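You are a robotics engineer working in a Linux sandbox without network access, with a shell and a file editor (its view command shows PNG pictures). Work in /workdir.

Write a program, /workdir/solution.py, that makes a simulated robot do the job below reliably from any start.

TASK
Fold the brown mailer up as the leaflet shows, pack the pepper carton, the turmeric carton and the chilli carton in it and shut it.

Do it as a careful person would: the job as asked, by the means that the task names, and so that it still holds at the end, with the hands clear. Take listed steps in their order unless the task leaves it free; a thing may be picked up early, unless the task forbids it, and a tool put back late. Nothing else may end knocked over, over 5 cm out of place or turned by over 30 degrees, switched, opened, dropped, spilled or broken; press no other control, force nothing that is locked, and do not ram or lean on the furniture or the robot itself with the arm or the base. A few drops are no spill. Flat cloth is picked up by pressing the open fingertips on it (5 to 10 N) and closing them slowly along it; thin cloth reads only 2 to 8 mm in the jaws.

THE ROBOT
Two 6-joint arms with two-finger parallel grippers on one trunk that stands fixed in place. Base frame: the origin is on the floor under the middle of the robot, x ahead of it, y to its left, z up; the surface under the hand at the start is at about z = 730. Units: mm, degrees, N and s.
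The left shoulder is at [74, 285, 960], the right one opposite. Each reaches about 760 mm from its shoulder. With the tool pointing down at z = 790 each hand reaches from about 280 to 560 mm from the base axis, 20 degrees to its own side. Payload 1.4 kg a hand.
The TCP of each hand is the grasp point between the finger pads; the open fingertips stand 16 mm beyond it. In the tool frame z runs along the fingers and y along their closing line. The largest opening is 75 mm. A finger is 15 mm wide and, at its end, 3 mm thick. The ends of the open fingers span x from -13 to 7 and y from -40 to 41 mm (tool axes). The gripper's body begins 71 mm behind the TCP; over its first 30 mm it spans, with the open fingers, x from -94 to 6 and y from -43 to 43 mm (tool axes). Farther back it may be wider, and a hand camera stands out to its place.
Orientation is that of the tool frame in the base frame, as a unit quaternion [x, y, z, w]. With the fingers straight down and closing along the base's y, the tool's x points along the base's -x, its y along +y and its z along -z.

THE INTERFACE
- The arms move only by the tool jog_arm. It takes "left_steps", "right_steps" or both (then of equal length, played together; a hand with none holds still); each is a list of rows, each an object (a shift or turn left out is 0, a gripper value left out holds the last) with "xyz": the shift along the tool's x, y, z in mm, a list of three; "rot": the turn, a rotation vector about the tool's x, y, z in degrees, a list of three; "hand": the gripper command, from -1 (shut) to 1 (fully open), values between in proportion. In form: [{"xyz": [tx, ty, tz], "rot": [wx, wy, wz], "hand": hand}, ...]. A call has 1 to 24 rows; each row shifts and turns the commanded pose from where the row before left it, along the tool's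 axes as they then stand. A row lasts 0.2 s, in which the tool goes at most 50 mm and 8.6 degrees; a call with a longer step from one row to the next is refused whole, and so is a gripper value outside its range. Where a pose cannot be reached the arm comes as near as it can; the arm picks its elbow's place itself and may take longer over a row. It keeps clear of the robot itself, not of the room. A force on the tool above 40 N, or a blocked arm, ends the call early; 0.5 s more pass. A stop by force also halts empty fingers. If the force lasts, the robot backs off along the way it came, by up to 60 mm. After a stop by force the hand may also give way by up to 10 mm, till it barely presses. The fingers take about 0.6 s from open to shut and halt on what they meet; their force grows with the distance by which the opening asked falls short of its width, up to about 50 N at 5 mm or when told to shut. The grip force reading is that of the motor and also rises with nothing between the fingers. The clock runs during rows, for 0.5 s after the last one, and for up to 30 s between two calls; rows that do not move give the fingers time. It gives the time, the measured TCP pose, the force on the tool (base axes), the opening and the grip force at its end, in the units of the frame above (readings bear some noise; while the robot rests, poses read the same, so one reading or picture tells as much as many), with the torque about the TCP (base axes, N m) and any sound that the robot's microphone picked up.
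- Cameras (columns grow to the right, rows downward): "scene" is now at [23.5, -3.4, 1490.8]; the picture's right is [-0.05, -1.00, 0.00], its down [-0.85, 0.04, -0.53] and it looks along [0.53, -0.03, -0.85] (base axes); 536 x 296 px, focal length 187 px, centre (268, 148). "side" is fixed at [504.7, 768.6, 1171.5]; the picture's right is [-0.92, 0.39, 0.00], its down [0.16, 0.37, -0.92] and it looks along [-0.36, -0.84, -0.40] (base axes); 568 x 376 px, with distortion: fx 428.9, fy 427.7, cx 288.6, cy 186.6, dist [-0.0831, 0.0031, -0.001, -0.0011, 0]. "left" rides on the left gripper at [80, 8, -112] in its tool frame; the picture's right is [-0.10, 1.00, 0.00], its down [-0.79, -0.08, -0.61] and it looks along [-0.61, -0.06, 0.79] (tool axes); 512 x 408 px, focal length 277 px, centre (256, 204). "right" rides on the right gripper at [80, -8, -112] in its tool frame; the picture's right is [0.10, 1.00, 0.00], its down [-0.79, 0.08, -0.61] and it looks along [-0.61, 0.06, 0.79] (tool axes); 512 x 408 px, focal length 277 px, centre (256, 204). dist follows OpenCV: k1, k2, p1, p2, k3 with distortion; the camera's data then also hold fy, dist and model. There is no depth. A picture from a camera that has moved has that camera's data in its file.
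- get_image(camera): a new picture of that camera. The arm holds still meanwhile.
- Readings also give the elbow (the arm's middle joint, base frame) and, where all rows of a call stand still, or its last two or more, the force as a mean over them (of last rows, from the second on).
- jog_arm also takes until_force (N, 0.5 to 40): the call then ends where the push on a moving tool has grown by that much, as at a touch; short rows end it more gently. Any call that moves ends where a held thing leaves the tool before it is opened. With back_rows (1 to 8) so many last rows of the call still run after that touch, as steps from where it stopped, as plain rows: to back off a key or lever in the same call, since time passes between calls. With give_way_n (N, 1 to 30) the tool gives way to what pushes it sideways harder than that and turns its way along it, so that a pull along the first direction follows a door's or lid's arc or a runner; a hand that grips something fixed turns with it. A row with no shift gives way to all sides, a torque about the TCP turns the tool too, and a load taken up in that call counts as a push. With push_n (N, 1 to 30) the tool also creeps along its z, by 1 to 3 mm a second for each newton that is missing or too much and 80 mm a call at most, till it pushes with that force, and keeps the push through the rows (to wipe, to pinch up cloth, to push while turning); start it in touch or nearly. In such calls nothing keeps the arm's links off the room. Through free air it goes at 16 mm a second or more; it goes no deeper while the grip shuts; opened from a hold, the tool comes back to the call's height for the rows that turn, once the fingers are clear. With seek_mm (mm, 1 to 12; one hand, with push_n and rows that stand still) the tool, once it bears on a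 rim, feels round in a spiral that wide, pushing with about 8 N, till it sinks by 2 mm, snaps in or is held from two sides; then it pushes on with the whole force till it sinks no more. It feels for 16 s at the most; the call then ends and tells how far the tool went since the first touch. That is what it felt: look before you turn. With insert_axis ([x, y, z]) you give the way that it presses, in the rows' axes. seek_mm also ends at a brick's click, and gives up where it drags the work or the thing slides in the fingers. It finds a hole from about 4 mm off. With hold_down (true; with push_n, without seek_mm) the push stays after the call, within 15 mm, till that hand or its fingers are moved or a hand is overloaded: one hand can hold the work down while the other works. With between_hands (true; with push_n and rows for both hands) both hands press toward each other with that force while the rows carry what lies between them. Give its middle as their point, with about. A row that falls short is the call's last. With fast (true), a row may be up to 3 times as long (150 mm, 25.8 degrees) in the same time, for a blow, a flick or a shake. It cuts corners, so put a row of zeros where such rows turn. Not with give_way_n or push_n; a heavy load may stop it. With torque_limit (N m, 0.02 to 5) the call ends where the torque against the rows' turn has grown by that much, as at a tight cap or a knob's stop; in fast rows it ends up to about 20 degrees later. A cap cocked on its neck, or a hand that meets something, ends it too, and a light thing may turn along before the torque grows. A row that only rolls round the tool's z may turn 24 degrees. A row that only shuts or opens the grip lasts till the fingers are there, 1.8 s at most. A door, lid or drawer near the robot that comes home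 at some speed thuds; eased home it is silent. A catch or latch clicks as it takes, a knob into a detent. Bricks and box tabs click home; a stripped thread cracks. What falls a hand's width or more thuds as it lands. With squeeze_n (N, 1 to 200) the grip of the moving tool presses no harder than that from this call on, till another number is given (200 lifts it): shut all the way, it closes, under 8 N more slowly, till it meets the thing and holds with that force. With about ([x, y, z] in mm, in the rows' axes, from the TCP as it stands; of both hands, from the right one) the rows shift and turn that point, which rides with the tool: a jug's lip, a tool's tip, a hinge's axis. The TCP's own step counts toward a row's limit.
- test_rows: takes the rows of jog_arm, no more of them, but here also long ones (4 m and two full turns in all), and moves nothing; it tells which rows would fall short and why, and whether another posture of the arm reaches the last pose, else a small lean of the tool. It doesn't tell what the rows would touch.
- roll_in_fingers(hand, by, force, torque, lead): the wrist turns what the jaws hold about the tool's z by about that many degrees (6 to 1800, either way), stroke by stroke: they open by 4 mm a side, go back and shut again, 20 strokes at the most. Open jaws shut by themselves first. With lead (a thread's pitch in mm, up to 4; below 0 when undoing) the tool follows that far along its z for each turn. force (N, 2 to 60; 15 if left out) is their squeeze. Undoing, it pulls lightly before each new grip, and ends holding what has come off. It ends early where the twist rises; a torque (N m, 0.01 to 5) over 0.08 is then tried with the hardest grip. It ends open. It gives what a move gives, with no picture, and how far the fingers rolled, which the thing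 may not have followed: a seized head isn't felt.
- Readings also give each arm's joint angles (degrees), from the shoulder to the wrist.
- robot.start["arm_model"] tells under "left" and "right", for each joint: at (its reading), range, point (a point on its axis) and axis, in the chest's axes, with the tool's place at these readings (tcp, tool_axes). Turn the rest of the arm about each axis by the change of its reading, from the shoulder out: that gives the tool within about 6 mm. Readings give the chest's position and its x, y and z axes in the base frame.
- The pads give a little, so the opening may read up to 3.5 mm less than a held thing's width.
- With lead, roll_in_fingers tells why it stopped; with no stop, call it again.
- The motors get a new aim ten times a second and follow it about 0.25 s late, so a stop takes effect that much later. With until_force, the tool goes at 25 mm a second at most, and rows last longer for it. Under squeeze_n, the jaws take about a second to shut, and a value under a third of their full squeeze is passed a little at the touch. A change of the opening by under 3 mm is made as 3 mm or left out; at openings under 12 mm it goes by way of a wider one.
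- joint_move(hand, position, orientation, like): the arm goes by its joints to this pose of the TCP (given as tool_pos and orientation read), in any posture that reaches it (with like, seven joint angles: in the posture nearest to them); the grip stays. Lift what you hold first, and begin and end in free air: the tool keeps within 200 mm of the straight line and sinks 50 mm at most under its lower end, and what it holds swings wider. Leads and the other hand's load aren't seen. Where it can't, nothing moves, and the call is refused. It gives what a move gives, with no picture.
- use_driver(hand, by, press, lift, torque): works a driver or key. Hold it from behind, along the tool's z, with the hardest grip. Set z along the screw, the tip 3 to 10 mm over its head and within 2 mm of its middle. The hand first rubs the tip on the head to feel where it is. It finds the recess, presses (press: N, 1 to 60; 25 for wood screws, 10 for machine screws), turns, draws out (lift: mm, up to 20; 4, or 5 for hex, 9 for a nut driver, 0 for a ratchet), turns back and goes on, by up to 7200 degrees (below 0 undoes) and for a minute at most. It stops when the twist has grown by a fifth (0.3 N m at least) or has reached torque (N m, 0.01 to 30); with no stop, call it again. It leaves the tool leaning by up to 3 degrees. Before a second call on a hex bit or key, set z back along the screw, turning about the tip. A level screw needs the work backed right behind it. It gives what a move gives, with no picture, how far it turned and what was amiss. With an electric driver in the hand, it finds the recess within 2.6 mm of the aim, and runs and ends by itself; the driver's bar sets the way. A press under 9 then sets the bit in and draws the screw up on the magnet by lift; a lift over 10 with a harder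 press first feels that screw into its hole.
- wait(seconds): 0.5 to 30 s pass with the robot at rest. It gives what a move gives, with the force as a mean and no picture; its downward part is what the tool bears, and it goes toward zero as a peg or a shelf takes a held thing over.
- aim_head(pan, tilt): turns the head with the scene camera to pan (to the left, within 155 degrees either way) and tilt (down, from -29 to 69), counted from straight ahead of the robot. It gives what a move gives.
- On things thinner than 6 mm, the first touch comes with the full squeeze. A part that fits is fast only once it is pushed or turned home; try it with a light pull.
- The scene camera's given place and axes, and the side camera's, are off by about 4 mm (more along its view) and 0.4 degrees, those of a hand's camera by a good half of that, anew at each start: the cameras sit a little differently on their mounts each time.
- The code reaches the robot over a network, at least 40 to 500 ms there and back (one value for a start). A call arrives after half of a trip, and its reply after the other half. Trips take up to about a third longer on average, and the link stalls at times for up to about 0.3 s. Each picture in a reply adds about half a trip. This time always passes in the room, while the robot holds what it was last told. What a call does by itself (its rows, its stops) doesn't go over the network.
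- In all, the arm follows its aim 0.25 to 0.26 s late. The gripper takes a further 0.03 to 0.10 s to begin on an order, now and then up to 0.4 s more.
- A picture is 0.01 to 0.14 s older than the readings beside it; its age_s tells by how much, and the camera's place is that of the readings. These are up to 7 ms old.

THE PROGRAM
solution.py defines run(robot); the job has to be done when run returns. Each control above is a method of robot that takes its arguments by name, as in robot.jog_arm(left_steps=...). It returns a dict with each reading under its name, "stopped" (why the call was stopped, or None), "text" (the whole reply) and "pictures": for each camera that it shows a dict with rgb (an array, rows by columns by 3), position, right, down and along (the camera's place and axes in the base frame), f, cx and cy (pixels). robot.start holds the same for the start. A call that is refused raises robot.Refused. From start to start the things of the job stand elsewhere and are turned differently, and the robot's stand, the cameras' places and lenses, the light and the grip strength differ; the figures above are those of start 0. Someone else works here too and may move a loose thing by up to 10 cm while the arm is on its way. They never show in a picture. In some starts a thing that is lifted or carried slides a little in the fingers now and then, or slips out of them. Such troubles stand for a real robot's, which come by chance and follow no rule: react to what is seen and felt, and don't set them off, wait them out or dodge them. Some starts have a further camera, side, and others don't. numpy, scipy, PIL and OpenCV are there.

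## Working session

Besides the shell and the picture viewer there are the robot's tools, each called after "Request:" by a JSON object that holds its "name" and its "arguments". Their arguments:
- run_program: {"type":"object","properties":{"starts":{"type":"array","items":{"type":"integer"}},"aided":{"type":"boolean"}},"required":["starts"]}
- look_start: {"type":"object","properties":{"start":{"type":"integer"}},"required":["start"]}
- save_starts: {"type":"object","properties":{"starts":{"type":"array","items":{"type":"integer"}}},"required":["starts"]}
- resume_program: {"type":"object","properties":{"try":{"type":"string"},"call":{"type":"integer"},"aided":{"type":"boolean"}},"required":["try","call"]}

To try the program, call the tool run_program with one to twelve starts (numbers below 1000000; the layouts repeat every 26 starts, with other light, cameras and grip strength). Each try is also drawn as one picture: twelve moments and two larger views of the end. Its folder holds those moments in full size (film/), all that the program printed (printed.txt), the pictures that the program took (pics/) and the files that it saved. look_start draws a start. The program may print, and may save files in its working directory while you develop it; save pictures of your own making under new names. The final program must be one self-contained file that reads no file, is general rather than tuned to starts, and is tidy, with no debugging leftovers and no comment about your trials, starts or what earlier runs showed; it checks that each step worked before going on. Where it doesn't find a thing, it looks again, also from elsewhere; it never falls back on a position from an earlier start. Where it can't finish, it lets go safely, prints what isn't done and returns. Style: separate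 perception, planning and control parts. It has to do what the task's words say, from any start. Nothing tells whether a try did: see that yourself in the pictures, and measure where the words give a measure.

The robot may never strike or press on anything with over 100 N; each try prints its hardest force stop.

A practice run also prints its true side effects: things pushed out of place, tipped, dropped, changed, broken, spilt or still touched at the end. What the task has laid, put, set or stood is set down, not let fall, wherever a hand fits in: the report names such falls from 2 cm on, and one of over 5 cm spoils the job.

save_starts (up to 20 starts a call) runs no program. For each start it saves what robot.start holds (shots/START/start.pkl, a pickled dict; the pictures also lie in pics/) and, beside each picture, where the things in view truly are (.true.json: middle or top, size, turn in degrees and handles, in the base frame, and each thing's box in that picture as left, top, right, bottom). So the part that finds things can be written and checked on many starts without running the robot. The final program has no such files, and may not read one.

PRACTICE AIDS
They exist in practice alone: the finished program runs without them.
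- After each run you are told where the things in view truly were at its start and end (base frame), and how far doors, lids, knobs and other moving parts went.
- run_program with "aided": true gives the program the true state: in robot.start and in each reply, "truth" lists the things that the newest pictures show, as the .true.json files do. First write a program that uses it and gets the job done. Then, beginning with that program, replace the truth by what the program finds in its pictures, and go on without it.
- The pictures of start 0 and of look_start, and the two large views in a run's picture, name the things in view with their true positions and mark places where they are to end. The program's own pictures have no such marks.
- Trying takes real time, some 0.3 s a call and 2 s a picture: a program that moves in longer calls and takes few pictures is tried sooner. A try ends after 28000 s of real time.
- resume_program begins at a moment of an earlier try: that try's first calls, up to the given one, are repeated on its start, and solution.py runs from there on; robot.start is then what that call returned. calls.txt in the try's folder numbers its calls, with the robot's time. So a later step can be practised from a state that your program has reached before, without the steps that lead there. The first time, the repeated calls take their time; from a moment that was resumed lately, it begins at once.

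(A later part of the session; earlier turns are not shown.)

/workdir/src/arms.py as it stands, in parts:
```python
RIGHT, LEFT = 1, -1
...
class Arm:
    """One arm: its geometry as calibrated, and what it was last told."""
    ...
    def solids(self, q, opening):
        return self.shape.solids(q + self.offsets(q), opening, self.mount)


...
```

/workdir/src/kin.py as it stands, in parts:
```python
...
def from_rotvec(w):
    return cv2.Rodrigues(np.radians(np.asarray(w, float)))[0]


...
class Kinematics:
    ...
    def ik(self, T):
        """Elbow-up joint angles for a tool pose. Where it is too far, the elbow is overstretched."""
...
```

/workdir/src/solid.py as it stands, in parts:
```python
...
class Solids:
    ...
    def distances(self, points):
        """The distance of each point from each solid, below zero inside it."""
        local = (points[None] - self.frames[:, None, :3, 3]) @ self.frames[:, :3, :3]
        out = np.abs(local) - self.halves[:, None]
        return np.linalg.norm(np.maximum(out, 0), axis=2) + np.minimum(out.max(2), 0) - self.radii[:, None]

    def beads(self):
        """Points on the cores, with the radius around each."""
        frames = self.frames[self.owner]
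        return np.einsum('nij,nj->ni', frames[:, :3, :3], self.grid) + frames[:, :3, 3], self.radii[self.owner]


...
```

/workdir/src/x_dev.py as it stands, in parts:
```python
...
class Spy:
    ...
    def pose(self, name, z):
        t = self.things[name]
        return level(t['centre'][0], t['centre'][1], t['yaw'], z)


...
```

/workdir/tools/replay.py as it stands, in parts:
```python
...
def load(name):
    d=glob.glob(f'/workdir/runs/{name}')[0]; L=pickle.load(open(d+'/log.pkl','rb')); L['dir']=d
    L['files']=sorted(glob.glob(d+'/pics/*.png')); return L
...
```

```bash
cd /workdir; ls runs/056_start130 runs/056_start130/pics | head -80; python3 /tmp/k.py 056_start130 left 42 43 56 57 2>&1 | cut -c1-220;  python3 /tmp/k.py 056_start130 right 42 43 56 57 2>&1 | cut -c1-220; cat /tmp/k.py; cat src/kin.py
```

```text
runs/056_start130:
calls.txt
cp_000.pkl
cp_011.pkl
film
film.png
log.pkl
pics
printed.txt
solution.py
trace.txt

runs/056_start130/pics:
000_left.json
000_left.png
000_right.json
000_right.png
000_scene.json
000_scene.png
000_side.json
000_side.png
004_scene.json
004_scene.png
005_right.json
005_right.png
006_left.json
006_left.png
009_right.json
009_right.png
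010_left.json
010_left.png
012_right.json
012_right.png
013_left.json
013_left.png
016_left.json
016_left.png
023_left.json
023_left.png
035_right.json
035_right.png
036_left.json
036_left.png
049_right.json
049_right.png
050_left.json
050_left.png
062_right.json
062_right.png
063_left.json
063_left.png
065_right.json
065_right.png
066_left.json
066_left.png
079_right.json
079_right.png
080_left.json
080_left.png
082_right.json
082_right.png
083_left.json
083_left.png
097_right.json
097_right.png
098_left.json
098_left.png
100_right.json
100_right.png
101_left.json
101_left.png
114_right.json
114_right.png
115_left.json
115_left.png
118_right.json
118_right.png
119_left.json
119_left.png
130_right.json
42 cmd [329.5  54.8 755.4] read [330.7  51.9 760.4] F [-0.7, 0.5, 7.1]
43 cmd [254.5  62.7 756.2] read [330.3  52.4 759.9] F [2.6, -2.6, 11.0]
56 cmd [252.2  66.2 752.6] read [321.7  62.6 758.6] F [0.0, 0.9, 16.9]
      [236.1  76.3 751.7]
      [220.   86.6 751.6]
      [216.4  86.7 752. ]
      [212.8  86.8 752.3]
      [209.3  86.2 752.7]
      [205.8  85.6 753.1]
      [199.5  83.9 753.8]
      [193.2  82.2 754.5]
      [185.7  81.1 755.2]
      [178.1  80.  756. ]
      [171.9  78.3 756.6]
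      [165.6  76.6 757.2]
      [165.6  76.6 757.2]
57 cmd [165.6  76.6 757.2] read [317.8  64.4 757.3] F [3.8, -2.6, 20.6]
42 cmd [ 273.9 -100.6  757.4] read [275.3 -98.2 759.8] F [0.6, 1.8, 11.1]
43 cmd [334.2 -81.5 759.2] read [277.6 -99.3 759.7] F [-4.9, 0.1, 9.8]
56 cmd [329.8 -81.5 757.3] read [284.  -98.  759.8] F [-1.8, -0.3, 12.2]
      [343.9 -80.4 759.3]
      [358.1 -79.5 761.7]
      [364.2 -79.  762.2]
      [370.3 -78.6 762.7]
      [376.3 -77.7 763.2]
      [382.3 -76.8 763.6]
      [385.  -74.1 764.1]
      [387.6 -71.4 764.6]
      [387.1 -67.2 764.8]
      [386.6 -63.1 765. ]
      [389.5 -62.1 765.3]
      [392.4 -61.  765.5]
      [392.4 -61.  765.5]
57 cmd [392.4 -61.  765.5] read [285.8 -98.7 760. ] F [-2.0, 1.7, 12.6]
import pickle,sys,numpy as np
from scipy.spatial.transform import Rotation as Rot
np.set_printoptions(suppress=True,precision=1,linewidth=200)
L=pickle.load(open(f'/workdir/runs/{sys.argv[1]}/log.pkl','rb')); h=sys.argv[2]; want=list(map(int,sys.argv[3:]))
def P(r): 
    T=np.eye(4); T[:3,:3]=Rot.from_quat(r[h+'_orientation']).as_matrix(); T[:3,3]=r[h+'_tool_pos']; return T
T=P(L['start'])
for c,e in enumerate(L['log'],1):
    for row in e['args'].get(h+'_steps') or []:
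        D=np.eye(4); D[:3,:3]=Rot.from_rotvec(row['rot'],degrees=True).as_matrix(); D[:3,3]=row['xyz']; T=T@D
        if c in want and c==want[-1]: print('     ',T[:3,3])
    if c in want: print(c,'cmd',T[:3,3],'read',np.array(e['reply'][h+'_tool_pos']),'F',e['reply'][h+'_contact_force'])
    if e['reply'].get('stopped') and e['args'].get(h+'_steps'): T=P(e['reply'])
from collections import namedtuple
from contextlib import suppress
from copy import copy
from dataclasses import dataclass, field, replace
from functools import partial
from itertools import product

import cv2
import numpy as np
from scipy.spatial import cKDTree
from scipy.spatial.transform import Rotation as Rot


def unit(v):
    v = np.asarray(v, float)
    return v / np.linalg.norm(v)


def rot(axis, deg):
    return cv2.Rodrigues(unit(axis) * np.radians(deg))[0]


def rotvec(R):
    return Rot.from_matrix(R).as_rotvec(degrees=True)


def from_rotvec(w):
    return cv2.Rodrigues(np.radians(np.asarray(w, float)))[0]


def pose(R=np.eye(3), p=(0, 0, 0)):
    T = np.eye(4)
    T[:3, :3] = R
    T[:3, 3] = p
    return T


def inv(T):
    return pose(T[:3, :3].T, -T[:3, :3].T @ T[:3, 3])


def apply(T, pts):
    return np.asarray(pts, float) @ T[:3, :3].T + T[:3, 3]


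def turn_about(point, axis, deg):
    R = rot(axis, deg)
    return pose(R, np.asarray(point, float) - R @ point)


def nudge(point, change):
    """The displacement that turns about a point by a rotation vector and then shifts."""
    R = from_rotvec(change[:3])
    return pose(R, point - R @ point + change[3:])


def wrap(deg):
    return (deg + 180.0) % 360.0 - 180.0


def level(x, y, yaw, z):
    return pose(rot(Z, yaw), [x, y, z])


def heading(T):
    return np.degrees(np.arctan2(T[1, 0], T[0, 0]))


def climb(score, start, steps, rounds=3):
    """Pattern search for the highest score."""
    best, steps = np.array(start, float), np.array(steps, float)
    value = score(best)
    for _ in range(rounds):
        better = True
        while better:
            better = False
            for move in np.concatenate([np.diag(steps), -np.diag(steps)]):
                if (trial := score(best + move)) > value + 0.05:
                    best, value, better = best + move, trial, True
        steps /= 2
    return best, value


X, Y, Z = np.eye(3)


class Kinematics:
    """Forward and inverse kinematics of one arm, from the robot's own arm model."""
    USED = [0, 1, 3, 4, 5, 6]

    def __init__(self, model, chest):
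        pick = lambda key: np.array(model[key], float)[self.USED]
        self.at, self.limits = pick('at'), pick('range')
        self.points = pick('point') + chest
        self.axes = np.array([unit(a) for a in pick('axis')])
        U, _, Vt = np.linalg.svd(np.array(model['tool_axes']).T)
        self.home = pose(U @ Vt, np.array(model['tcp']) + chest)
        p, a = self.points, self.axes
        self.base = p[0]
        self.sign = np.sign(a[0][2])
        out = np.cross(a[1], Z)
        flat = lambda q: np.array([(q - self.base) @ out, q[2]])
        wrist = p[4] + a[4] * ((p[5] - p[4]) @ a[4])
        self.wrist = apply(inv(self.home), wrist)
        self.shoulder = flat(p[1])
        links = np.diff([flat(p[1]), flat(p[2]), flat(p[3]), flat(wrist)], axis=0)
        self.lengths = np.linalg.norm(links, axis=1)
        self.zero = np.zeros(6)
        self.zero = self.at - self.ik(self.home)

    def frames(self, q):
        """The displacement of each link from the model's posture."""
        T, out = np.eye(4), []
        for point, axis, angle in zip(self.points, self.axes, np.asarray(q) - self.at):
            T = T @ turn_about(point, axis, angle)
            out.append(T)
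        return out

    def fk(self, q):
        return self.frames(q)[-1] @ self.home

    def ik(self, T):
        """Elbow-up joint angles for a tool pose. Where it is too far, the elbow is overstretched."""
        R = T[:3, :3]
        w = R @ self.wrist + T[:3, 3] - self.base
        heading = np.arctan2(w[1], w[0])
        out = np.array([np.cos(heading), np.sin(heading), 0.0])
        side = np.array([-out[1], out[0], 0.0])
        z = R[:, 2]
        pitch = np.arctan2(z @ out, z[2]) % (2 * np.pi)
        a, b, c = self.lengths
        d = np.array([w @ out - c * np.sin(pitch), w[2] + self.base[2] - c * np.cos(pitch)]) - self.shoulder
        n = np.clip(np.hypot(*d), abs(a - b) + 1, a + b - 1e-6)
        upper = np.arctan2(d[0], d[1]) - np.arccos((a * a + n * n - b * b) / (2 * a * n))
        elbow = np.pi - np.arccos((a * a + b * b - n * n) / (2 * a * b)) - (np.hypot(*d) - n) / 100
        swing = np.arcsin(np.clip(z @ side, -1, 1))
        straight = out * np.cos(pitch) - Z * np.sin(pitch)
        roll = np.arctan2(np.cross(straight, R[:, 0]) @ z, straight @ R[:, 0])
        q = np.degrees([self.sign * heading, upper, elbow, pitch - upper - elbow, -self.sign * swing, self.sign * roll])
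        return q + self.zero

    def torques(self, q, point, force):
        """Joint torques (N m) that push with this force at this point."""
        return np.array([(T[:3, :3] @ a) @ np.cross(point - apply(T, p), force) / 1000
                         for T, p, a in zip(self.frames(q), self.points, self.axes)])

    def margin(self, q):
        """Degrees left to the nearest joint limit."""
        room = np.minimum(q - self.limits[:, 0], self.limits[:, 1] - q)
        room[2] -= 20.0
        return float(room.min())
```

```bash
cd /workdir; python3 - <<'E'
import pickle,numpy as np
L=pickle.load(open('runs/056_start130/log.pkl','rb'))
for c in (42,43,56,57,87):
    e=L['log'][c-1]
    r=e['reply']
    print(c,{k:(v if not isinstance(v,str) else v[:400]) for k,v in r.items() if k not in('pictures','truth','text') and ('joint' in k or 'reach' in k or 'stop' in k or 'elbow' in k or k=='time')})
    if c in (43,57): print(r.get('text','')[:900]); print([x['xyz'] for x in e['args']['left_steps']]); print([x['rot'] for x in e['args']['left_steps']])
print(L['start']['arm_model']['left']['range'])
E
```

```text
42 {'stopped': None, 'time': 70.8, 'left_joint angles': [43.0, 35.9, 0.0, 110.0, 22.6, 88.7, -8.8], 'left_elbow': [187.9, 181.1, 1174.1], 'right_joint angles': [42.9, 25.8, 0.0, 128.1, 16.2, 87.6, -7.1], 'right_elbow': [159.3, -208.0, 1198.2], "left joints allow a turn about the tool's z of": [0.0, -130.0], "right joints allow a turn about the tool's z of": [130.0, -110.0]}
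43 {'stopped': None, 'time': 71.8, 'left_joint angles': [42.9, 35.6, 0.0, 110.8, 21.8, 88.6, -8.8], 'left_elbow': [187.0, 182.0, 1175.1], 'left hand out of reach, approached as far as the arm can': 'row 2 (row 2: the arm would meet the other arm; short by 10.0 mm and 1.0 degrees)', 'right_joint angles': [42.0, 26.5, 0.0, 126.9, 17.5, 86.8, -7.4], 'right_elbow': [161.9, -208.0, 1196.0], 'right hand out of reach, approached as far as the arm can': 'row 2 (row 2: the arm would meet the other arm; short by 14.0 mm and 2.0 degrees)', "left joints allow a turn about the tool's z of": [0.0, -130.0], "right joints allow a turn about the tool's z of": [0.0, -110.0]}

[[9.5387, -3.62, -1.0414], [9.5607, -3.5755, -0.955], [2.773, -2.3462, -0.5412], [2.77, -2.3441, -0.541], [2.3247, -2.6629, -0.4751], [2.3202, -2.6625, -0.4751], [3.7988, -5.89, -0.7805], [3.7822, -5.8985, -0.7793], [4.3472, -6.5937, -0.8202], [4.3391, -6.6071, -0.8174], [3.1807, -5.9576, -0.6081], [3.1739, -5.9714, -0.606], [0.0, 0.0, 0.0]]
[[0.4628, 1.31894, -0.14598], [0.45657, 1.32091, -0.15046], [0.10025, -0.09184, -0.02119], [0.10056, -0.09228, -0.02143], [0.09605, -0.11453, -0.0192], [0.09656, -0.11516, -0.01945], [0.12104, -0.19996, -0.02124], [0.12363, -0.20224, -0.02236], [0.05052, -0.10962, -0.00726], [0.05321, -0.11053, -0.00823], [0.05541, -0.11787, -0.00863], [0.05793, -0.11864, -0.00964], [0.0, 0.0, 0.0]]
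56 {'stopped': None, 'time': 93.0, 'left_joint angles': [42.5, 35.4, 0.0, 111.5, 23.7, 88.1, -9.3], 'left_elbow': [187.1, 183.1, 1175.0], 'right_joint angles': [43.0, 25.7, 0.0, 128.3, 14.3, 89.7, -7.7], 'right_elbow': [158.2, -208.1, 1197.8], "left joints allow a turn about the tool's z of": [0.0, -130.0], "right joints allow a turn about the tool's z of": [130.0, -110.0]}
57 {'stopped': None, 'time': 93.8, 'left_joint angles': [42.6, 35.1, 0.0, 112.5, 23.3, 88.0, -9.2], 'left_elbow': [186.1, 184.0, 1176.0], 'right_joint angles': [42.6, 26.1, 0.0, 127.6, 15.2, 89.5, -7.9], 'right_elbow': [159.9, -208.0, 1196.9], 'right hand out of reach, approached as far as the arm can': 'row 1 (row 1: the arm would meet the other arm; short by 5.0 mm and 1.0 degrees)', "left joints allow a turn about the tool's z of": [0.0, -130.0], "right joints allow a turn about the tool's z of": [0.0, -110.0]}

[[17.9389, -6.3968, -1.6271], [17.9448, -6.2242, -1.3903], [2.3287, -2.8168, -0.2731], [2.3221, -2.8101, -0.2739], [1.7218, -3.0819, -0.2168], [1.7113, -3.0794, -0.2182], [2.6205, -6.0107, -0.3068], [2.5807, -6.0208, -0.3107], [3.8749, -6.5996, -0.3642], [3.846, -6.6169, -0.3663], [2.5912, -5.9984, -0.2279], [2.5665, -6.021, -0.2295], [0.0, 0.0, 0.0]]
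[[1.10036, 3.15719, -0.35488], [1.07209, 3.1652, -0.38537], [0.235, -0.19215, -0.04772], [0.23565, -0.19303, -0.04773], [0.22208, -0.24852, -0.03998], [0.22319, -0.2499, -0.03976], [0.25786, -0.41774, -0.03361], [0.2623, -0.42311, -0.03369], [0.08758, -0.21863, -0.00126], [0.09133, -0.22224, -0.00219], [0.09626, -0.24709, -0.0016], [0.10038, -0.25018, -0.00273], [0.0, 0.0, 0.0]]
87 {'stopped': 'stopped in row 3 (left hand): the arm was blocked (hand on something outside); the commanded pose is now the measured one', 'time': 139.0, 'left_joint angles': [42.9, 34.1, 0.0, 113.3, 22.4, 88.1, -8.7], 'left_elbow': [182.8, 186.1, 1179.0], 'right_joint angles': [43.4, 25.8, 0.0, 127.8, 15.3, 89.2, -7.0], 'right_elbow': [158.0, -207.0, 1197.9], "left joints allow a turn about the tool's z of": [0.0, -130.0], "right joints allow a turn about the tool's z of": [130.0, -110.0], 'stops so far': 1, 'stopped in row 3 (left hand)': 'the arm was blocked (hand on something outside); the commanded pose is now the measured one'}
[[-148.0, 173.0], [-88.0, 118.0], [0.0, 0.0], [2.0, 175.0], [-88.0, 88.0], [2.0, 178.0], [-118.0, 118.0]]
```

View /workdir/runs/056_start130/film.png

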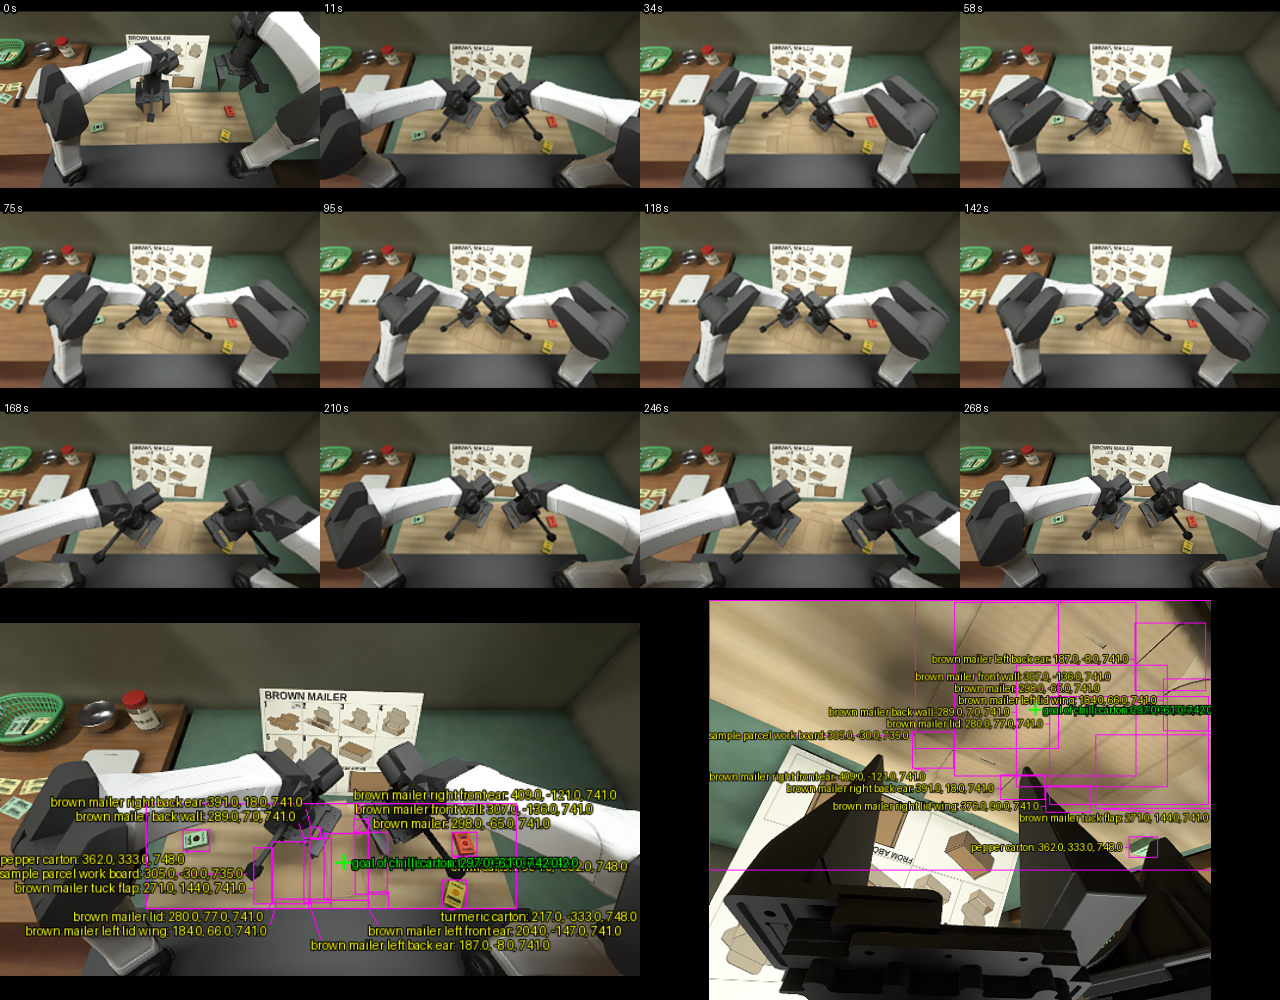

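```bash
cd /workdir; cat /tmp/q.py | head -30; cat tools/mock.py | head -120
```

```text
import pickle,sys,numpy as np
np.set_printoptions(suppress=True,precision=1,linewidth=200)
run=sys.argv[1]; L=pickle.load(open(f'/workdir/runs/{run}/log.pkl','rb'))
for n in map(int,sys.argv[2:]):
    c=L['log'][n-1-L['before']]; r=c['reply']
    print('#',n,c['call'],{k:(len(v) if isinstance(v,list) else v) for k,v in c['args'].items()})
    for k,v in c['args'].items():
        if isinstance(v,list):
            for row in v[:8]: print('   ',k[:1],np.array(row.get('xyz',0)),np.array(row.get('rot',0)),row.get('hand'))
    print({k:v for k,v in r.items() if k not in('truth','shot') and not k.startswith('chest')})
# kinematic mock: plays solution.py (dev build) with perfect perception, reports clearances after each move
import sys,os,copy,pickle,json,glob,time,traceback
sys.path.insert(0,'/workdir/tools')
import numpy as np, geo
from dev import tile
G={'__name__':'sol'}; exec(compile(open('/workdir/solution.py').read(),'solution.py','exec'),G); globals().update({k:v for k,v in G.items() if not k.startswith('__')})
NAMES=[f'f{i}' for i in range(6) for s in 'ab']+['body','motor','cam','rod','j5','l4','j4','fore','x']
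BOARDS={1:(449,53),2:(520,-18),4:(520,-18),11:(484,-14),15:(414,18),19:(449,-18)}
LEVEL=int(os.environ.get('ALL',0))
class Mock:
    class Refused(Exception): pass
    def __init__(s,n=1):
        s.start=pickle.load(open(f'/workdir/shots/{n}/start.pkl','rb')); s.num=n
        T={}
        for f in glob.glob(f'/workdir/shots/{n}/pics/*.true.json'):
            for t in json.load(open(f))['things']: T[t['name']]=t
        s.things=T
        s.T={h:pose(Rot.from_quat(s.start[h+'_orientation']).as_matrix(),s.start[h+'_tool_pos']) for h in ('left','right')}
        s.w={h:75 for h in s.T}; s.t=0; s.n=0; s.worst={}; s.ims=[]; s.tags=[]
    def attach(s,job):
        s.job=job; w=job.world; tr=job.eyes.tracker; P=lambda t,z: level(*t['centre'][:2],t['yaw'],z)
        def blank(scene):
            b=s.things.get('sample parcel work board'); w.board=P(b,740) if b else level(*BOARDS[s.num],-45,740)
            if w.mailer is None:
                w.mailer=P(s.things['brown mailer'],741)
                for c in ('pepper','turmeric','chilli'): w.cartons[c]=P(s.things[c+' carton'],748.5)
            return True
        def update(pictures,far=False,or_else=None):
            s.t+=1
            for p in pictures:
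                if p.arm: tr.fits[p.arm.side]+=1
            return True
        def picture(side=None):
            s.t+=.5; return type('P',(),{'arm':job.arms.get(side)})
        job.eyes.find_blank=job.eyes.find_mailer=blank; tr.update=update; job.eyes.picture=picture
        def fc(p,names=('pepper','turmeric','chilli'),doubt=0):
            if doubt:
                for k,n in enumerate(names):
                    if n not in w.cartons: w.packed[n]=pose(p=[job.stager.SLOTS[k][1],6,9])
            return {n:1 for n in names if n in w.cartons or n in w.packed}
        job.eyes.find_cartons=fc
        play,stroke=job.driver.play,job.stroke
        def play2(*a):
            play(*a)
            st=[f.name for f in traceback.extract_stack() if f.name not in ('play2','move','ensure','<lambda>','stroke','stroke2','action2','move2','bear_down')]
            s.tag='/'.join(st[-2:]); s.pending and s.mark(s.tag)
        def stroke2(side,keys,speed=60.,rest=0):
            s.pending=False
            for k,key in enumerate(keys):
                stroke(side,[key],speed); s.t-=.9*(k>0); s.mark(f'{s.tag}.{k}')
            s.pending=True
        move=job.move
        def move2(ways,*a,**k):
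            move(ways,*a,**k)
            for side in ways:
                arm=job.arms[side]; arm.force=-arm.aim.force*[1,1,arm.aim.force[2]<-10]
                if any(f.name=='drag' for f in traceback.extract_stack()): arm.reading=arm.kin.fk(arm.solve(arm.aim.moved(np.zeros(3))))
        job.move=move2
        s.pending=True; job.driver.play=play2; job.stroke=stroke2; job.say=lambda t,m=True: print('   ',t)
        G['print']=lambda *a,**k: None if str(a[0]).startswith('==') and not LEVEL else print(*a,**k)
        job.driver.sounds=lambda:'click'
    def low(s,k,v,info):
        if k not in s.worst or v<s.worst[k][0]: s.worst[k]=(v,info)
    def check(s):
        S={}
        for a in s.job.arms.values():
            q=a.kin.ik(s.T[a.name]); S[a.name]=so=a.solids(q,s.w[a.name]); p,r=so.beads()
            room=np.minimum(q-a.kin.limits[:,0],a.kin.limits[:,1]-q); room[2]-=20
            s.low(a.name[0]+'m',room.min(),f'j{room.argmin()+1}')
            s.low(a.name[0]+'plat',(TRUNK.distances(p)-r).min(),'')
            s.low(a.name[0]+'floor',(s.job.world.headroom(p)-r)[so.owner>=10].min(),'')
        p,r=S['left'].beads(); d=S['right'].distances(p)-r; s.low('arms',d.min(),NAMES[d.min(1).argmin()]); s.S=S
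    def mark(s,tag):
        s.check(); w=s.job.world; fr=panel_frames(w.angles); out=''
        for h,so in s.S.items():
            hits=[]
            for n,p in [] if w.mailer is None else [(n,apply(w.mailer@fr[n],p)) for n,p in PANEL_POINTS.items()]+[(n,apply(T,CARTON_TOP)) for n,T in w.cartons.items()]:
                P=p[p[:,2]>745]
                if len(P):
                    d=so.distances(P).min(1)
                    if d.min()<5: hits.append(f'{n}:{NAMES[d.argmin()]}:{d.min():.0f}')
            if hits: out+=f' {h[0]}[{" ".join(hits)}]'
        lim={'m':4,'plat':9,'floor':-1,'arms':18}
        bad=' '.join(f'{k}={v[0]:.0f}{v[1]}' for k,v in s.worst.items() if v[0]<lim[k if k=='arms' else k[1:]])
        rep=bad==getattr(s,'bad',''); s.bad=bad
        if (bad and not rep) or (out and LEVEL) or LEVEL>1: print(f'{s.t:4.0f}s {tag:14s}',out if LEVEL else '','  !!'+bad if bad else '')
        s.worst={}
        if any(a in tag for a in sys.argv[1:]):
            hands={a.name:(a.pose_at(a.kin.ik(s.T[a.name])),s.w[a.name]) for a in s.job.arms.values()}
            for eye in json.loads(os.environ.get('EYES','[[60,-520,330],[520,160,300]]')):
                s.ims.append(geo.scene(w.mailer,w.angles,hands,eye,tag,620,size=(480,400)))
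    def reply(s):
        s.n+=1
        r=dict(time=s.t,stopped=None,text='')
        for h in s.T:
            r[h+'_tool_pos']=s.T[h][:3,3].tolist(); r[h+'_orientation']=Rot.from_matrix(s.T[h][:3,:3]).as_quat().tolist()
            r[h+'_contact_force']=[0,0,4.]; r[h+'_grasp_force']=3*(s.w[h]<27); r[h+'_gripper_width']=38.2 if abs(s.w[h]-30)<.1 and any(f.name in ('take_carton','pack') for f in traceback.extract_stack()) else max(s.w[h],1.2)
        return r
    def jog_arm(s,left_steps=None,right_steps=None,**k):
        S={h:v for h,v in (('left',left_steps),('right',right_steps)) if v}
        for i in range(len(next(iter(S.values())))):
            for h,v in S.items():
                assert np.linalg.norm(v[i]['xyz'])<=50 and np.linalg.norm(v[i]['rot'])<=8.6
                s.T[h]=s.T[h]@pose(from_rotvec(v[i].get('rot',[0,0,0])),v[i].get('xyz',[0,0,0]))
                if 'hand' in v[i]: s.w[h]=(v[i]['hand']+1)*37.5
            s.t+=.2; s.check()
        s.t+=.9
        return s.reply()
    def wait(s,seconds): s.t+=seconds; return s.reply()
    def aim_head(s,**k): return s.reply()
os.chdir('/tmp')
for n in os.environ.get('START','1').split(','):
    m=Mock(int(n)); t0=time.time(); print('######## start',n)
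    G['run'](m); print('cpu',round(time.time()-t0))
    if m.ims: tile(m.ims,4,'m')
```

```bash
cd /workdir; cat src/x_dev.py; cat tools/mk.sh; cat /tmp/e1.py
```

```text
import pickle, zlib, time, traceback, sys
np.set_printoptions(suppress=True, precision=1, linewidth=160)
TRUE_NAMES = {'front wall': 'front', 'back wall': 'back', 'lid': 'lid', 'tuck flap': 'tuck'}
for _s in ('left', 'right'):
    for _a, _b in (('front ear', 'fear'), ('back ear', 'bear'), ('lid wing', 'wing'), ('outer wall', 'outer'), ('wall top', 'top'), ('inner wall', 'inner')):
        TRUE_NAMES[f'{_s} {_a}'] = _b + _s[0].upper()


class Stop(Exception):
    pass


class Spy:
    """Wraps the robot: logs calls and keeps the newest truth."""
    def __init__(self, robot):
        self.robot, self.start, self.Refused = robot, robot.start, robot.Refused
        self.things, self.log, self.last, self.before, self.fresh = {}, [], robot.start, 0, set()
        self.see(robot.start)

    def see(self, r):
        for t in r.get('truth') or []:
            self.things[t['name']] = t

    def __getattr__(self, name):
        def call(**k):
            r = getattr(self.robot, name)(**k)
            self.see(r)
            if 'time' in r: self.last = r
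            keep = {a: b for a, b in r.items() if a not in ('text', 'pictures')}
            if name == 'get_image':
                self.fresh |= {t['name'] for t in r.get('truth') or []}
                shot = r['pictures'][k['camera']]
                if shot: keep['shot'] = {a: b for a, b in shot.items() if a != 'rgb'}
            self.log.append(dict(call=name, args=k, reply=keep))
            return r
        return call

    def calls(self):
        return self.before + len(self.log)

    def angles(self):
        return {TRUE_NAMES[n[13:]]: t['now'] for n, t in self.things.items() if 'now' in t and n[13:] in TRUE_NAMES}

    def pose(self, name, z):
        t = self.things[name]
        return level(t['centre'][0], t['centre'][1], t['yaw'], z)


def state_of(job):
    tr = job.eyes.tracker
    return dict(arms={s: (a.command, a.aim.__dict__, a.sent_opening, a.errors, a.reading, a.width) for s, a in job.arms.items()},
                world=pickle.loads(pickle.dumps(job.world.__dict__)), cov=tr.cov.copy(), fits=dict(tr.fits),
                own={k: v for k, v in job.__dict__.items() if isinstance(v, (int, float, str, bool, set, type(None))) and not k.startswith('x_')})


def restore(job, state):
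    job.world.__dict__.update(state['world'])
    job.__dict__.update(state['own'])
    job.eyes.tracker.cov, job.eyes.tracker.fits = state['cov'], state['fits']
    for s, (command, aim, opening, errors, reading, width) in state['arms'].items():
        a = job.arms[s]
        a.set_errors(errors)
        a.command, a.aim, a.sent_opening, a.reading, a.width = command, Aim(**aim), opening, reading, width


class DevJob(Job):
    def __init__(self, robot):
        self.spy = Spy(robot)
        self.x_mock = type(robot).__name__ == 'Mock'
        super().__init__(self.spy)
        self.shown, self.looks, self.trace, self.x_depth = {}, [], open('trace.txt', 'w'), 0
        if self.x_mock:
            return robot.attach(self)
        eyes, tracker = self.eyes, self.eyes.tracker
        picture, update, find, play = eyes.picture, tracker.update, eyes.find_cartons, self.driver.play

        def picture2(side=None, *a):
            p = picture(side, *a)
            p.call, p.readings = len(self.spy.log) - 1, {s: (a.reading, a.width) for s, a in self.arms.items()}
            return p

        def update2(pictures, far=False, or_else=None):
            state, unsure = state_of(self), [n for n, d in tracker.doubts(tracker.cov).items() if d > 3]
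            t0 = time.process_time()
            ok = update(pictures, far, or_else)
            fresh = {TRUE_NAMES.get(n[13:]) for n in self.spy.fresh}
            self.looks.append(dict(state=state, pictures=[(p.call, p.arm and p.arm.side, p.readings) for p in pictures], things=dict(self.spy.things), fresh=fresh, ok=ok))
            s = f'look{len(self.looks) - 1} {"".join(p.arm.name[0] if p.arm else "s" for p in pictures)} {tracker.share:.2f}{" FAR" * far}{"" if ok else " REJECTED"} {time.process_time() - t0:.1f}s'
            if ok and 'brown mailer' in self.spy.things:
                D, A, doubts = inv(self.spy.pose('brown mailer', 741)) @ self.world.mailer, self.spy.angles(), tracker.doubts(tracker.cov)
                s += f' dM{np.r_[D[:2, 3], heading(D)]}'
                s += ''.join(f' {n}{"" if n in fresh else "?"}={A[n]:.0f}:{self.world.angles[n] - A[n]:+.0f}' + (f'~{doubts[n]:.0f}' if doubts[n] > 3 else '')
                             for n in A if n in unsure or (n in fresh and abs(self.world.angles[n] - A[n]) > 4))
                self.spy.fresh = set()
            self.say(s, False)
            return ok

        def find2(pictures, *a, **k):
            found = find(pictures, *a, **k)
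            try:
                tell(found)
            except Exception as e:
                self.say(f'DEVERR {e!r}', False)
            return found

        def tell(found):
            s = 'cartons'
            for n, d in found.items():
                s += f' {n} ~{d:.0f}'
                if n + ' carton' in self.spy.things:
                    T = self.spy.pose(n + ' carton', 748)
                    C = self.world.cartons[n] if n in self.world.cartons else self.world.mailer @ self.world.packed[n]
                    D, B = inv(T) @ C, inv(self.spy.pose('brown mailer', 741)) @ T
                    s += f' at{T[:2, 3]} d{np.r_[(C - T)[:2, 3], wrap(2 * heading(D)) / 2]}'
                    if np.abs(B[:2, 3]).max() < 80: s += f' BOX{np.r_[B[:2, 3], wrap(2 * heading(B)) / 2, self.spy.things[n + " carton"]["centre"][2]]}'
            self.say(s, False)

        def play2(*a):
            try:
                play(*a)
            finally:
                st = [f for f in traceback.extract_stack() if f.name not in ('play2', 'move', 'ensure', '<lambda>', 'stroke', 'bear_down')]
                self.say('/'.join(f.name for f in st[-2:]))

        eyes.picture, tracker.update, eyes.find_cartons, self.driver.play = picture2, update2, find2, play2

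    def say(self, tag, moved=True):
        s = f"#{self.spy.calls()} {self.spy.last['time']:.0f}s {tag}"
        if moved and 'brown mailer' in self.spy.things:
            ang = {n: a for n, a in self.spy.angles().items() if abs(a - self.shown.get(n, 0)) > 1.6}
            self.shown.update(ang)
            t, M = self.spy.things['brown mailer'], self.world.mailer
            s += f" M{t['centre'][0]:.0f},{t['centre'][1]:.0f},{t['yaw']:.0f}" + (f" tilt{t['tilt']}" if t['tilt'] else '') + ''.join(f' {n}={a:.0f}' for n, a in ang.items())
            for side, arm in self.arms.items():
                if M is not None and (arm.name + '_steps') in self.spy.log[-1]['args'] and 'reach' not in tag:
                    f = np.array([side, 1, 1])
                    s += f" |{arm.name[0]} {(apply(inv(M), arm.where()) * f).round(0)} e{(M[:3, :3].T @ (arm.where() - arm.aim.point) * f).round(0) if 0 else ''} F{(M[:3, :3].T @ arm.force * f).round(0)} w{arm.width:.0f}".replace('. ', ' ').replace('.]', ']').replace(' e ', ' ')
            if self.spy.last.get('heard'): s += f" HEARD {self.spy.last['heard']}"
        print(s, file=self.trace, flush=True)

    def ensure(self, what, done, action, tries=3):
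        def action2():
            n = self.spy.calls()
            if self.x_mock:
                print('==', what)
            else:
                self.say(f'== {what}', False)
                if self.x_depth == 1:
                    print(f"#{n} {self.spy.last['time']:.0f}s {what}")
                    pickle.dump(dict(state_of(self), things=self.spy.things, calls=n, model=self.spy.start['arm_model'], key=self.spy.last['left_tool_pos']), open(f'cp_{n:03d}.pkl', 'wb'))
            if STOP and STOP in what:
                raise Stop()
            try:
                action()
            except Trouble as t:
                self.say(f'TROUBLE {t}', False)
                raise
        self.x_depth += 1
        try:
            super().ensure(what, done, action2, tries)
        finally:
            self.x_depth -= 1

    def save(self):
        pickle.dump({'log': self.spy.log, 'start': {k: v for k, v in self.spy.start.items() if k != 'pictures'}, 'looks': self.looks, 'before': self.spy.before}, open('log.pkl', 'wb'))


def run(robot):
    states = pickle.loads(zlib.decompress(bytes.fromhex(RESUME))) if RESUME else []
    state = min(states, key=lambda s: np.abs(np.subtract(s['key'], robot.start['left_tool_pos'])).sum()) if states else None
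    if state:
        robot.start.setdefault('arm_model', state['model'])
        robot.start['truth'] = list(state['things'].values())
    job = DevJob(robot)
    if state:
        restore(job, state)
        job.spy.before = state['calls']
    try:
        (EXPERIMENT or Job.work)(job)
        print('ALL DONE', job.spy.last['time'])
    except Stop:
        print('stopped', job.spy.last['time'])
    except Exception:
        print("CRASH", " < ".join(f"{f.name}:{f.lineno}" for f in traceback.extract_tb(sys.exc_info()[2])[::-1][:6]), repr(sys.exc_info()[1]))
    if not job.x_mock:
        job.save()
#!/bin/bash
# mk.sh: final program.  mk.sh dev [STOP] [run:call ...]: with the practice wrapper
cd /workdir
parts="src/kin.py src/blank.py src/solid.py src/arms.py src/world.py src/pic.py src/track.py src/cartons.py src/route.py src/stage.py src/strokes.py src/job.py"
if [ "$1" = dev ]; then
python3 - "${@:2}" > /tmp/x_head.py <<'Q'
import sys,glob,pickle,zlib
stop=sys.argv[1] if len(sys.argv)>1 and sys.argv[1]!='-' else ''
S=[]
for a in sys.argv[2:]:
    r,c=a.split(':'); S.append(pickle.load(open(glob.glob(f'/workdir/runs/{r}/cp_{int(c):03d}.pkl')[0],'rb')))
print(f'\nEXPERIMENT=None\nSTOP={stop!r}\nRESUME={zlib.compress(pickle.dumps(S)).hex() if S else ""!r}')
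Q
cat $parts /tmp/x_head.py src/x_dev.py $EXP > solution.py
else cat $parts src/main.py > solution.py; fi
python3 -c "import ast;ast.parse(open('/workdir/solution.py').read())"; date
def EXPERIMENT(job):
    try:
        job.work()
    finally:
        if not job.x_mock:
            job.robot.get_image(camera='scene')
            print({k: round(v) for k, v in job.spy.angles().items()})
```

```bash
cd /workdir; cat tools/replay.py | head -50; cat > /tmp/g.py <<'E'
from replay import *
import pickle
L=pickle.load(open('/workdir/runs/056_start130/log.pkl','rb'))
start=L['start']
arms={s:Arm(s,start) for s in (RIGHT,LEFT)}
def P(r,h): return pose(Rot.from_quat(r[h+'_orientation']).as_matrix(),r[h+'_tool_pos'])
NAMES=[f'f{i}' for i in range(6) for s in 'ab']+['body','motor','cam','rod','j5','l4','j4','fore','x']
def gap(T):
    S={s:a.solids(a.kin.ik(T[s]),0) for s,a in arms.items()}
    p,r=S[LEFT].beads(); d=S[RIGHT].distances(p)-r
    i,j=np.unravel_index(d.argmin(),d.shape)
    return round(d.min(),1),NAMES[i],NAMES[S[LEFT].owner[j]]
for c in (22,33,43,57,72,87):
    T={s:P(L['log'][c-2]['reply'],a.name) for s,a in arms.items()}
    print(c,gap(T),end=' ')
    e=L['log'][c-1]
    for k in range(len(e['args']['left_steps'])):
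        for s,a in arms.items():
            row=e['args'][a.name+'_steps'][k]; T[s]=T[s]@pose(from_rotvec(row['rot']),row['xyz'])
        print(gap(T)[0],end=' ')
    print(gap(T))
E
tools/py /tmp/g.py
```

```text
# offline replay of the looks of a dev run
from lib import *
class FakeRobot:
    def __init__(s,start): s.start=start
def load(name):
    d=glob.glob(f'/workdir/runs/{name}')[0]; L=pickle.load(open(d+'/log.pkl','rb')); L['dir']=d
    L['files']=sorted(glob.glob(d+'/pics/*.png')); return L
def rgb_of(L,call):
    cam=L['log'][call]['args']['camera']; pos=np.array(L['log'][call]['reply']['shot']['position'])
    calls=[k for k,e in enumerate(L['log']) if e['call']=='get_image' and e['args']['camera']==cam]
    files=[f for f in L['files'] if f.endswith('_'+cam+'.png')]
    f=files[len(files)-len(calls)+calls.index(call)]
    return cv2.imread(f)[...,::-1].copy(),f
def setup(L,k):
    look=L['looks'][k]; st=look['state']; world=World(); world.__dict__.update(pickle.loads(pickle.dumps(st['world'])))
    arms={s:Arm(s,L['start']) for s in (RIGHT,LEFT)}
    for s,(command,aim,opening,errors,reading,width) in st['arms'].items():
        a=arms[s]; a.set_errors(errors); a.command,a.aim,a.sent_opening,a.reading,a.width=command,Aim(**aim),opening,reading,width
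    tr=Tracker(arms,world); tr.cov=st['cov'].copy(); tr.fits=dict(st['fits']); pics=[]
    for call,side,readings in look['pictures']:
        for s,(r,w) in readings.items(): arms[s].reading,arms[s].width=r,w
        rgb,f=rgb_of(L,call); shot=dict(L['log'][call]['reply']['shot'],rgb=rgb)
        p=Picture(shot,arms.get(side)); p.hide(TRUNK); p.shot=shot; p.file=f
        for o in arms.values(): p.hide(o.solids(o.joints(),o.width))
        pics.append(p)
    return tr,world,pics,look
def show(tr,pics,name='r',cols=2):
    ims=[]
    for p in pics:
        seen=[s for s in tr.sightings if s.picture is p]
        ims.append(draw(p.shot,seen[0],p,f'{tr.share:.2f}') if seen else p.shot['rgb'])
    tile(ims,cols,name)
22 (np.float64(54.9), 'j5', 'j5') 50.2 46.4 40.6 33.6 29.8 29.6 34.4 41.5 48.8 53.5 58.3 60.6 64.5 64.5 (np.float64(64.5), 'body', 'j5')
33 (np.float64(56.0), 'j5', 'j5') 52.5 46.3 39.9 34.8 31.2 29.9 29.8 32.2 36.8 41.9 45.2 47.9 50.0 53.1 56.7 58.6 60.6 63.5 63.5 (np.float64(63.5), 'j5', 'j5')
43 (np.float64(2.0), 'j5', 'j5') -5.1 -8.8 -10.5 -10.1 -8.8 -5.6 -2.8 1.5 4.9 8.5 12.5 17.7 17.7 (np.float64(17.7), 'j5', 'j5')
57 (np.float64(4.5), 'j5', 'j5') 0.3 2.2 2.1 3.6 5.5 8.9 11.4 14.8 17.2 19.8 23.3 27.9 27.9 (np.float64(27.9), 'j5', 'j5')
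72 (np.float64(4.4), 'j5', 'j5') -0.4 -0.1 -0.5 0.4 1.8 4.8 7.3 10.9 13.5 16.3 19.5 23.9 23.9 (np.float64(23.9), 'j5', 'j5')
87 (np.float64(0.2), 'j5', 'j5') -3.6 -4.8 -3.3 -3.2 -1.4 1.0 4.9 8.3 12.1 14.7 17.5 21.6 26.6 26.6 (np.float64(26.6), 'motor', 'j5')
```

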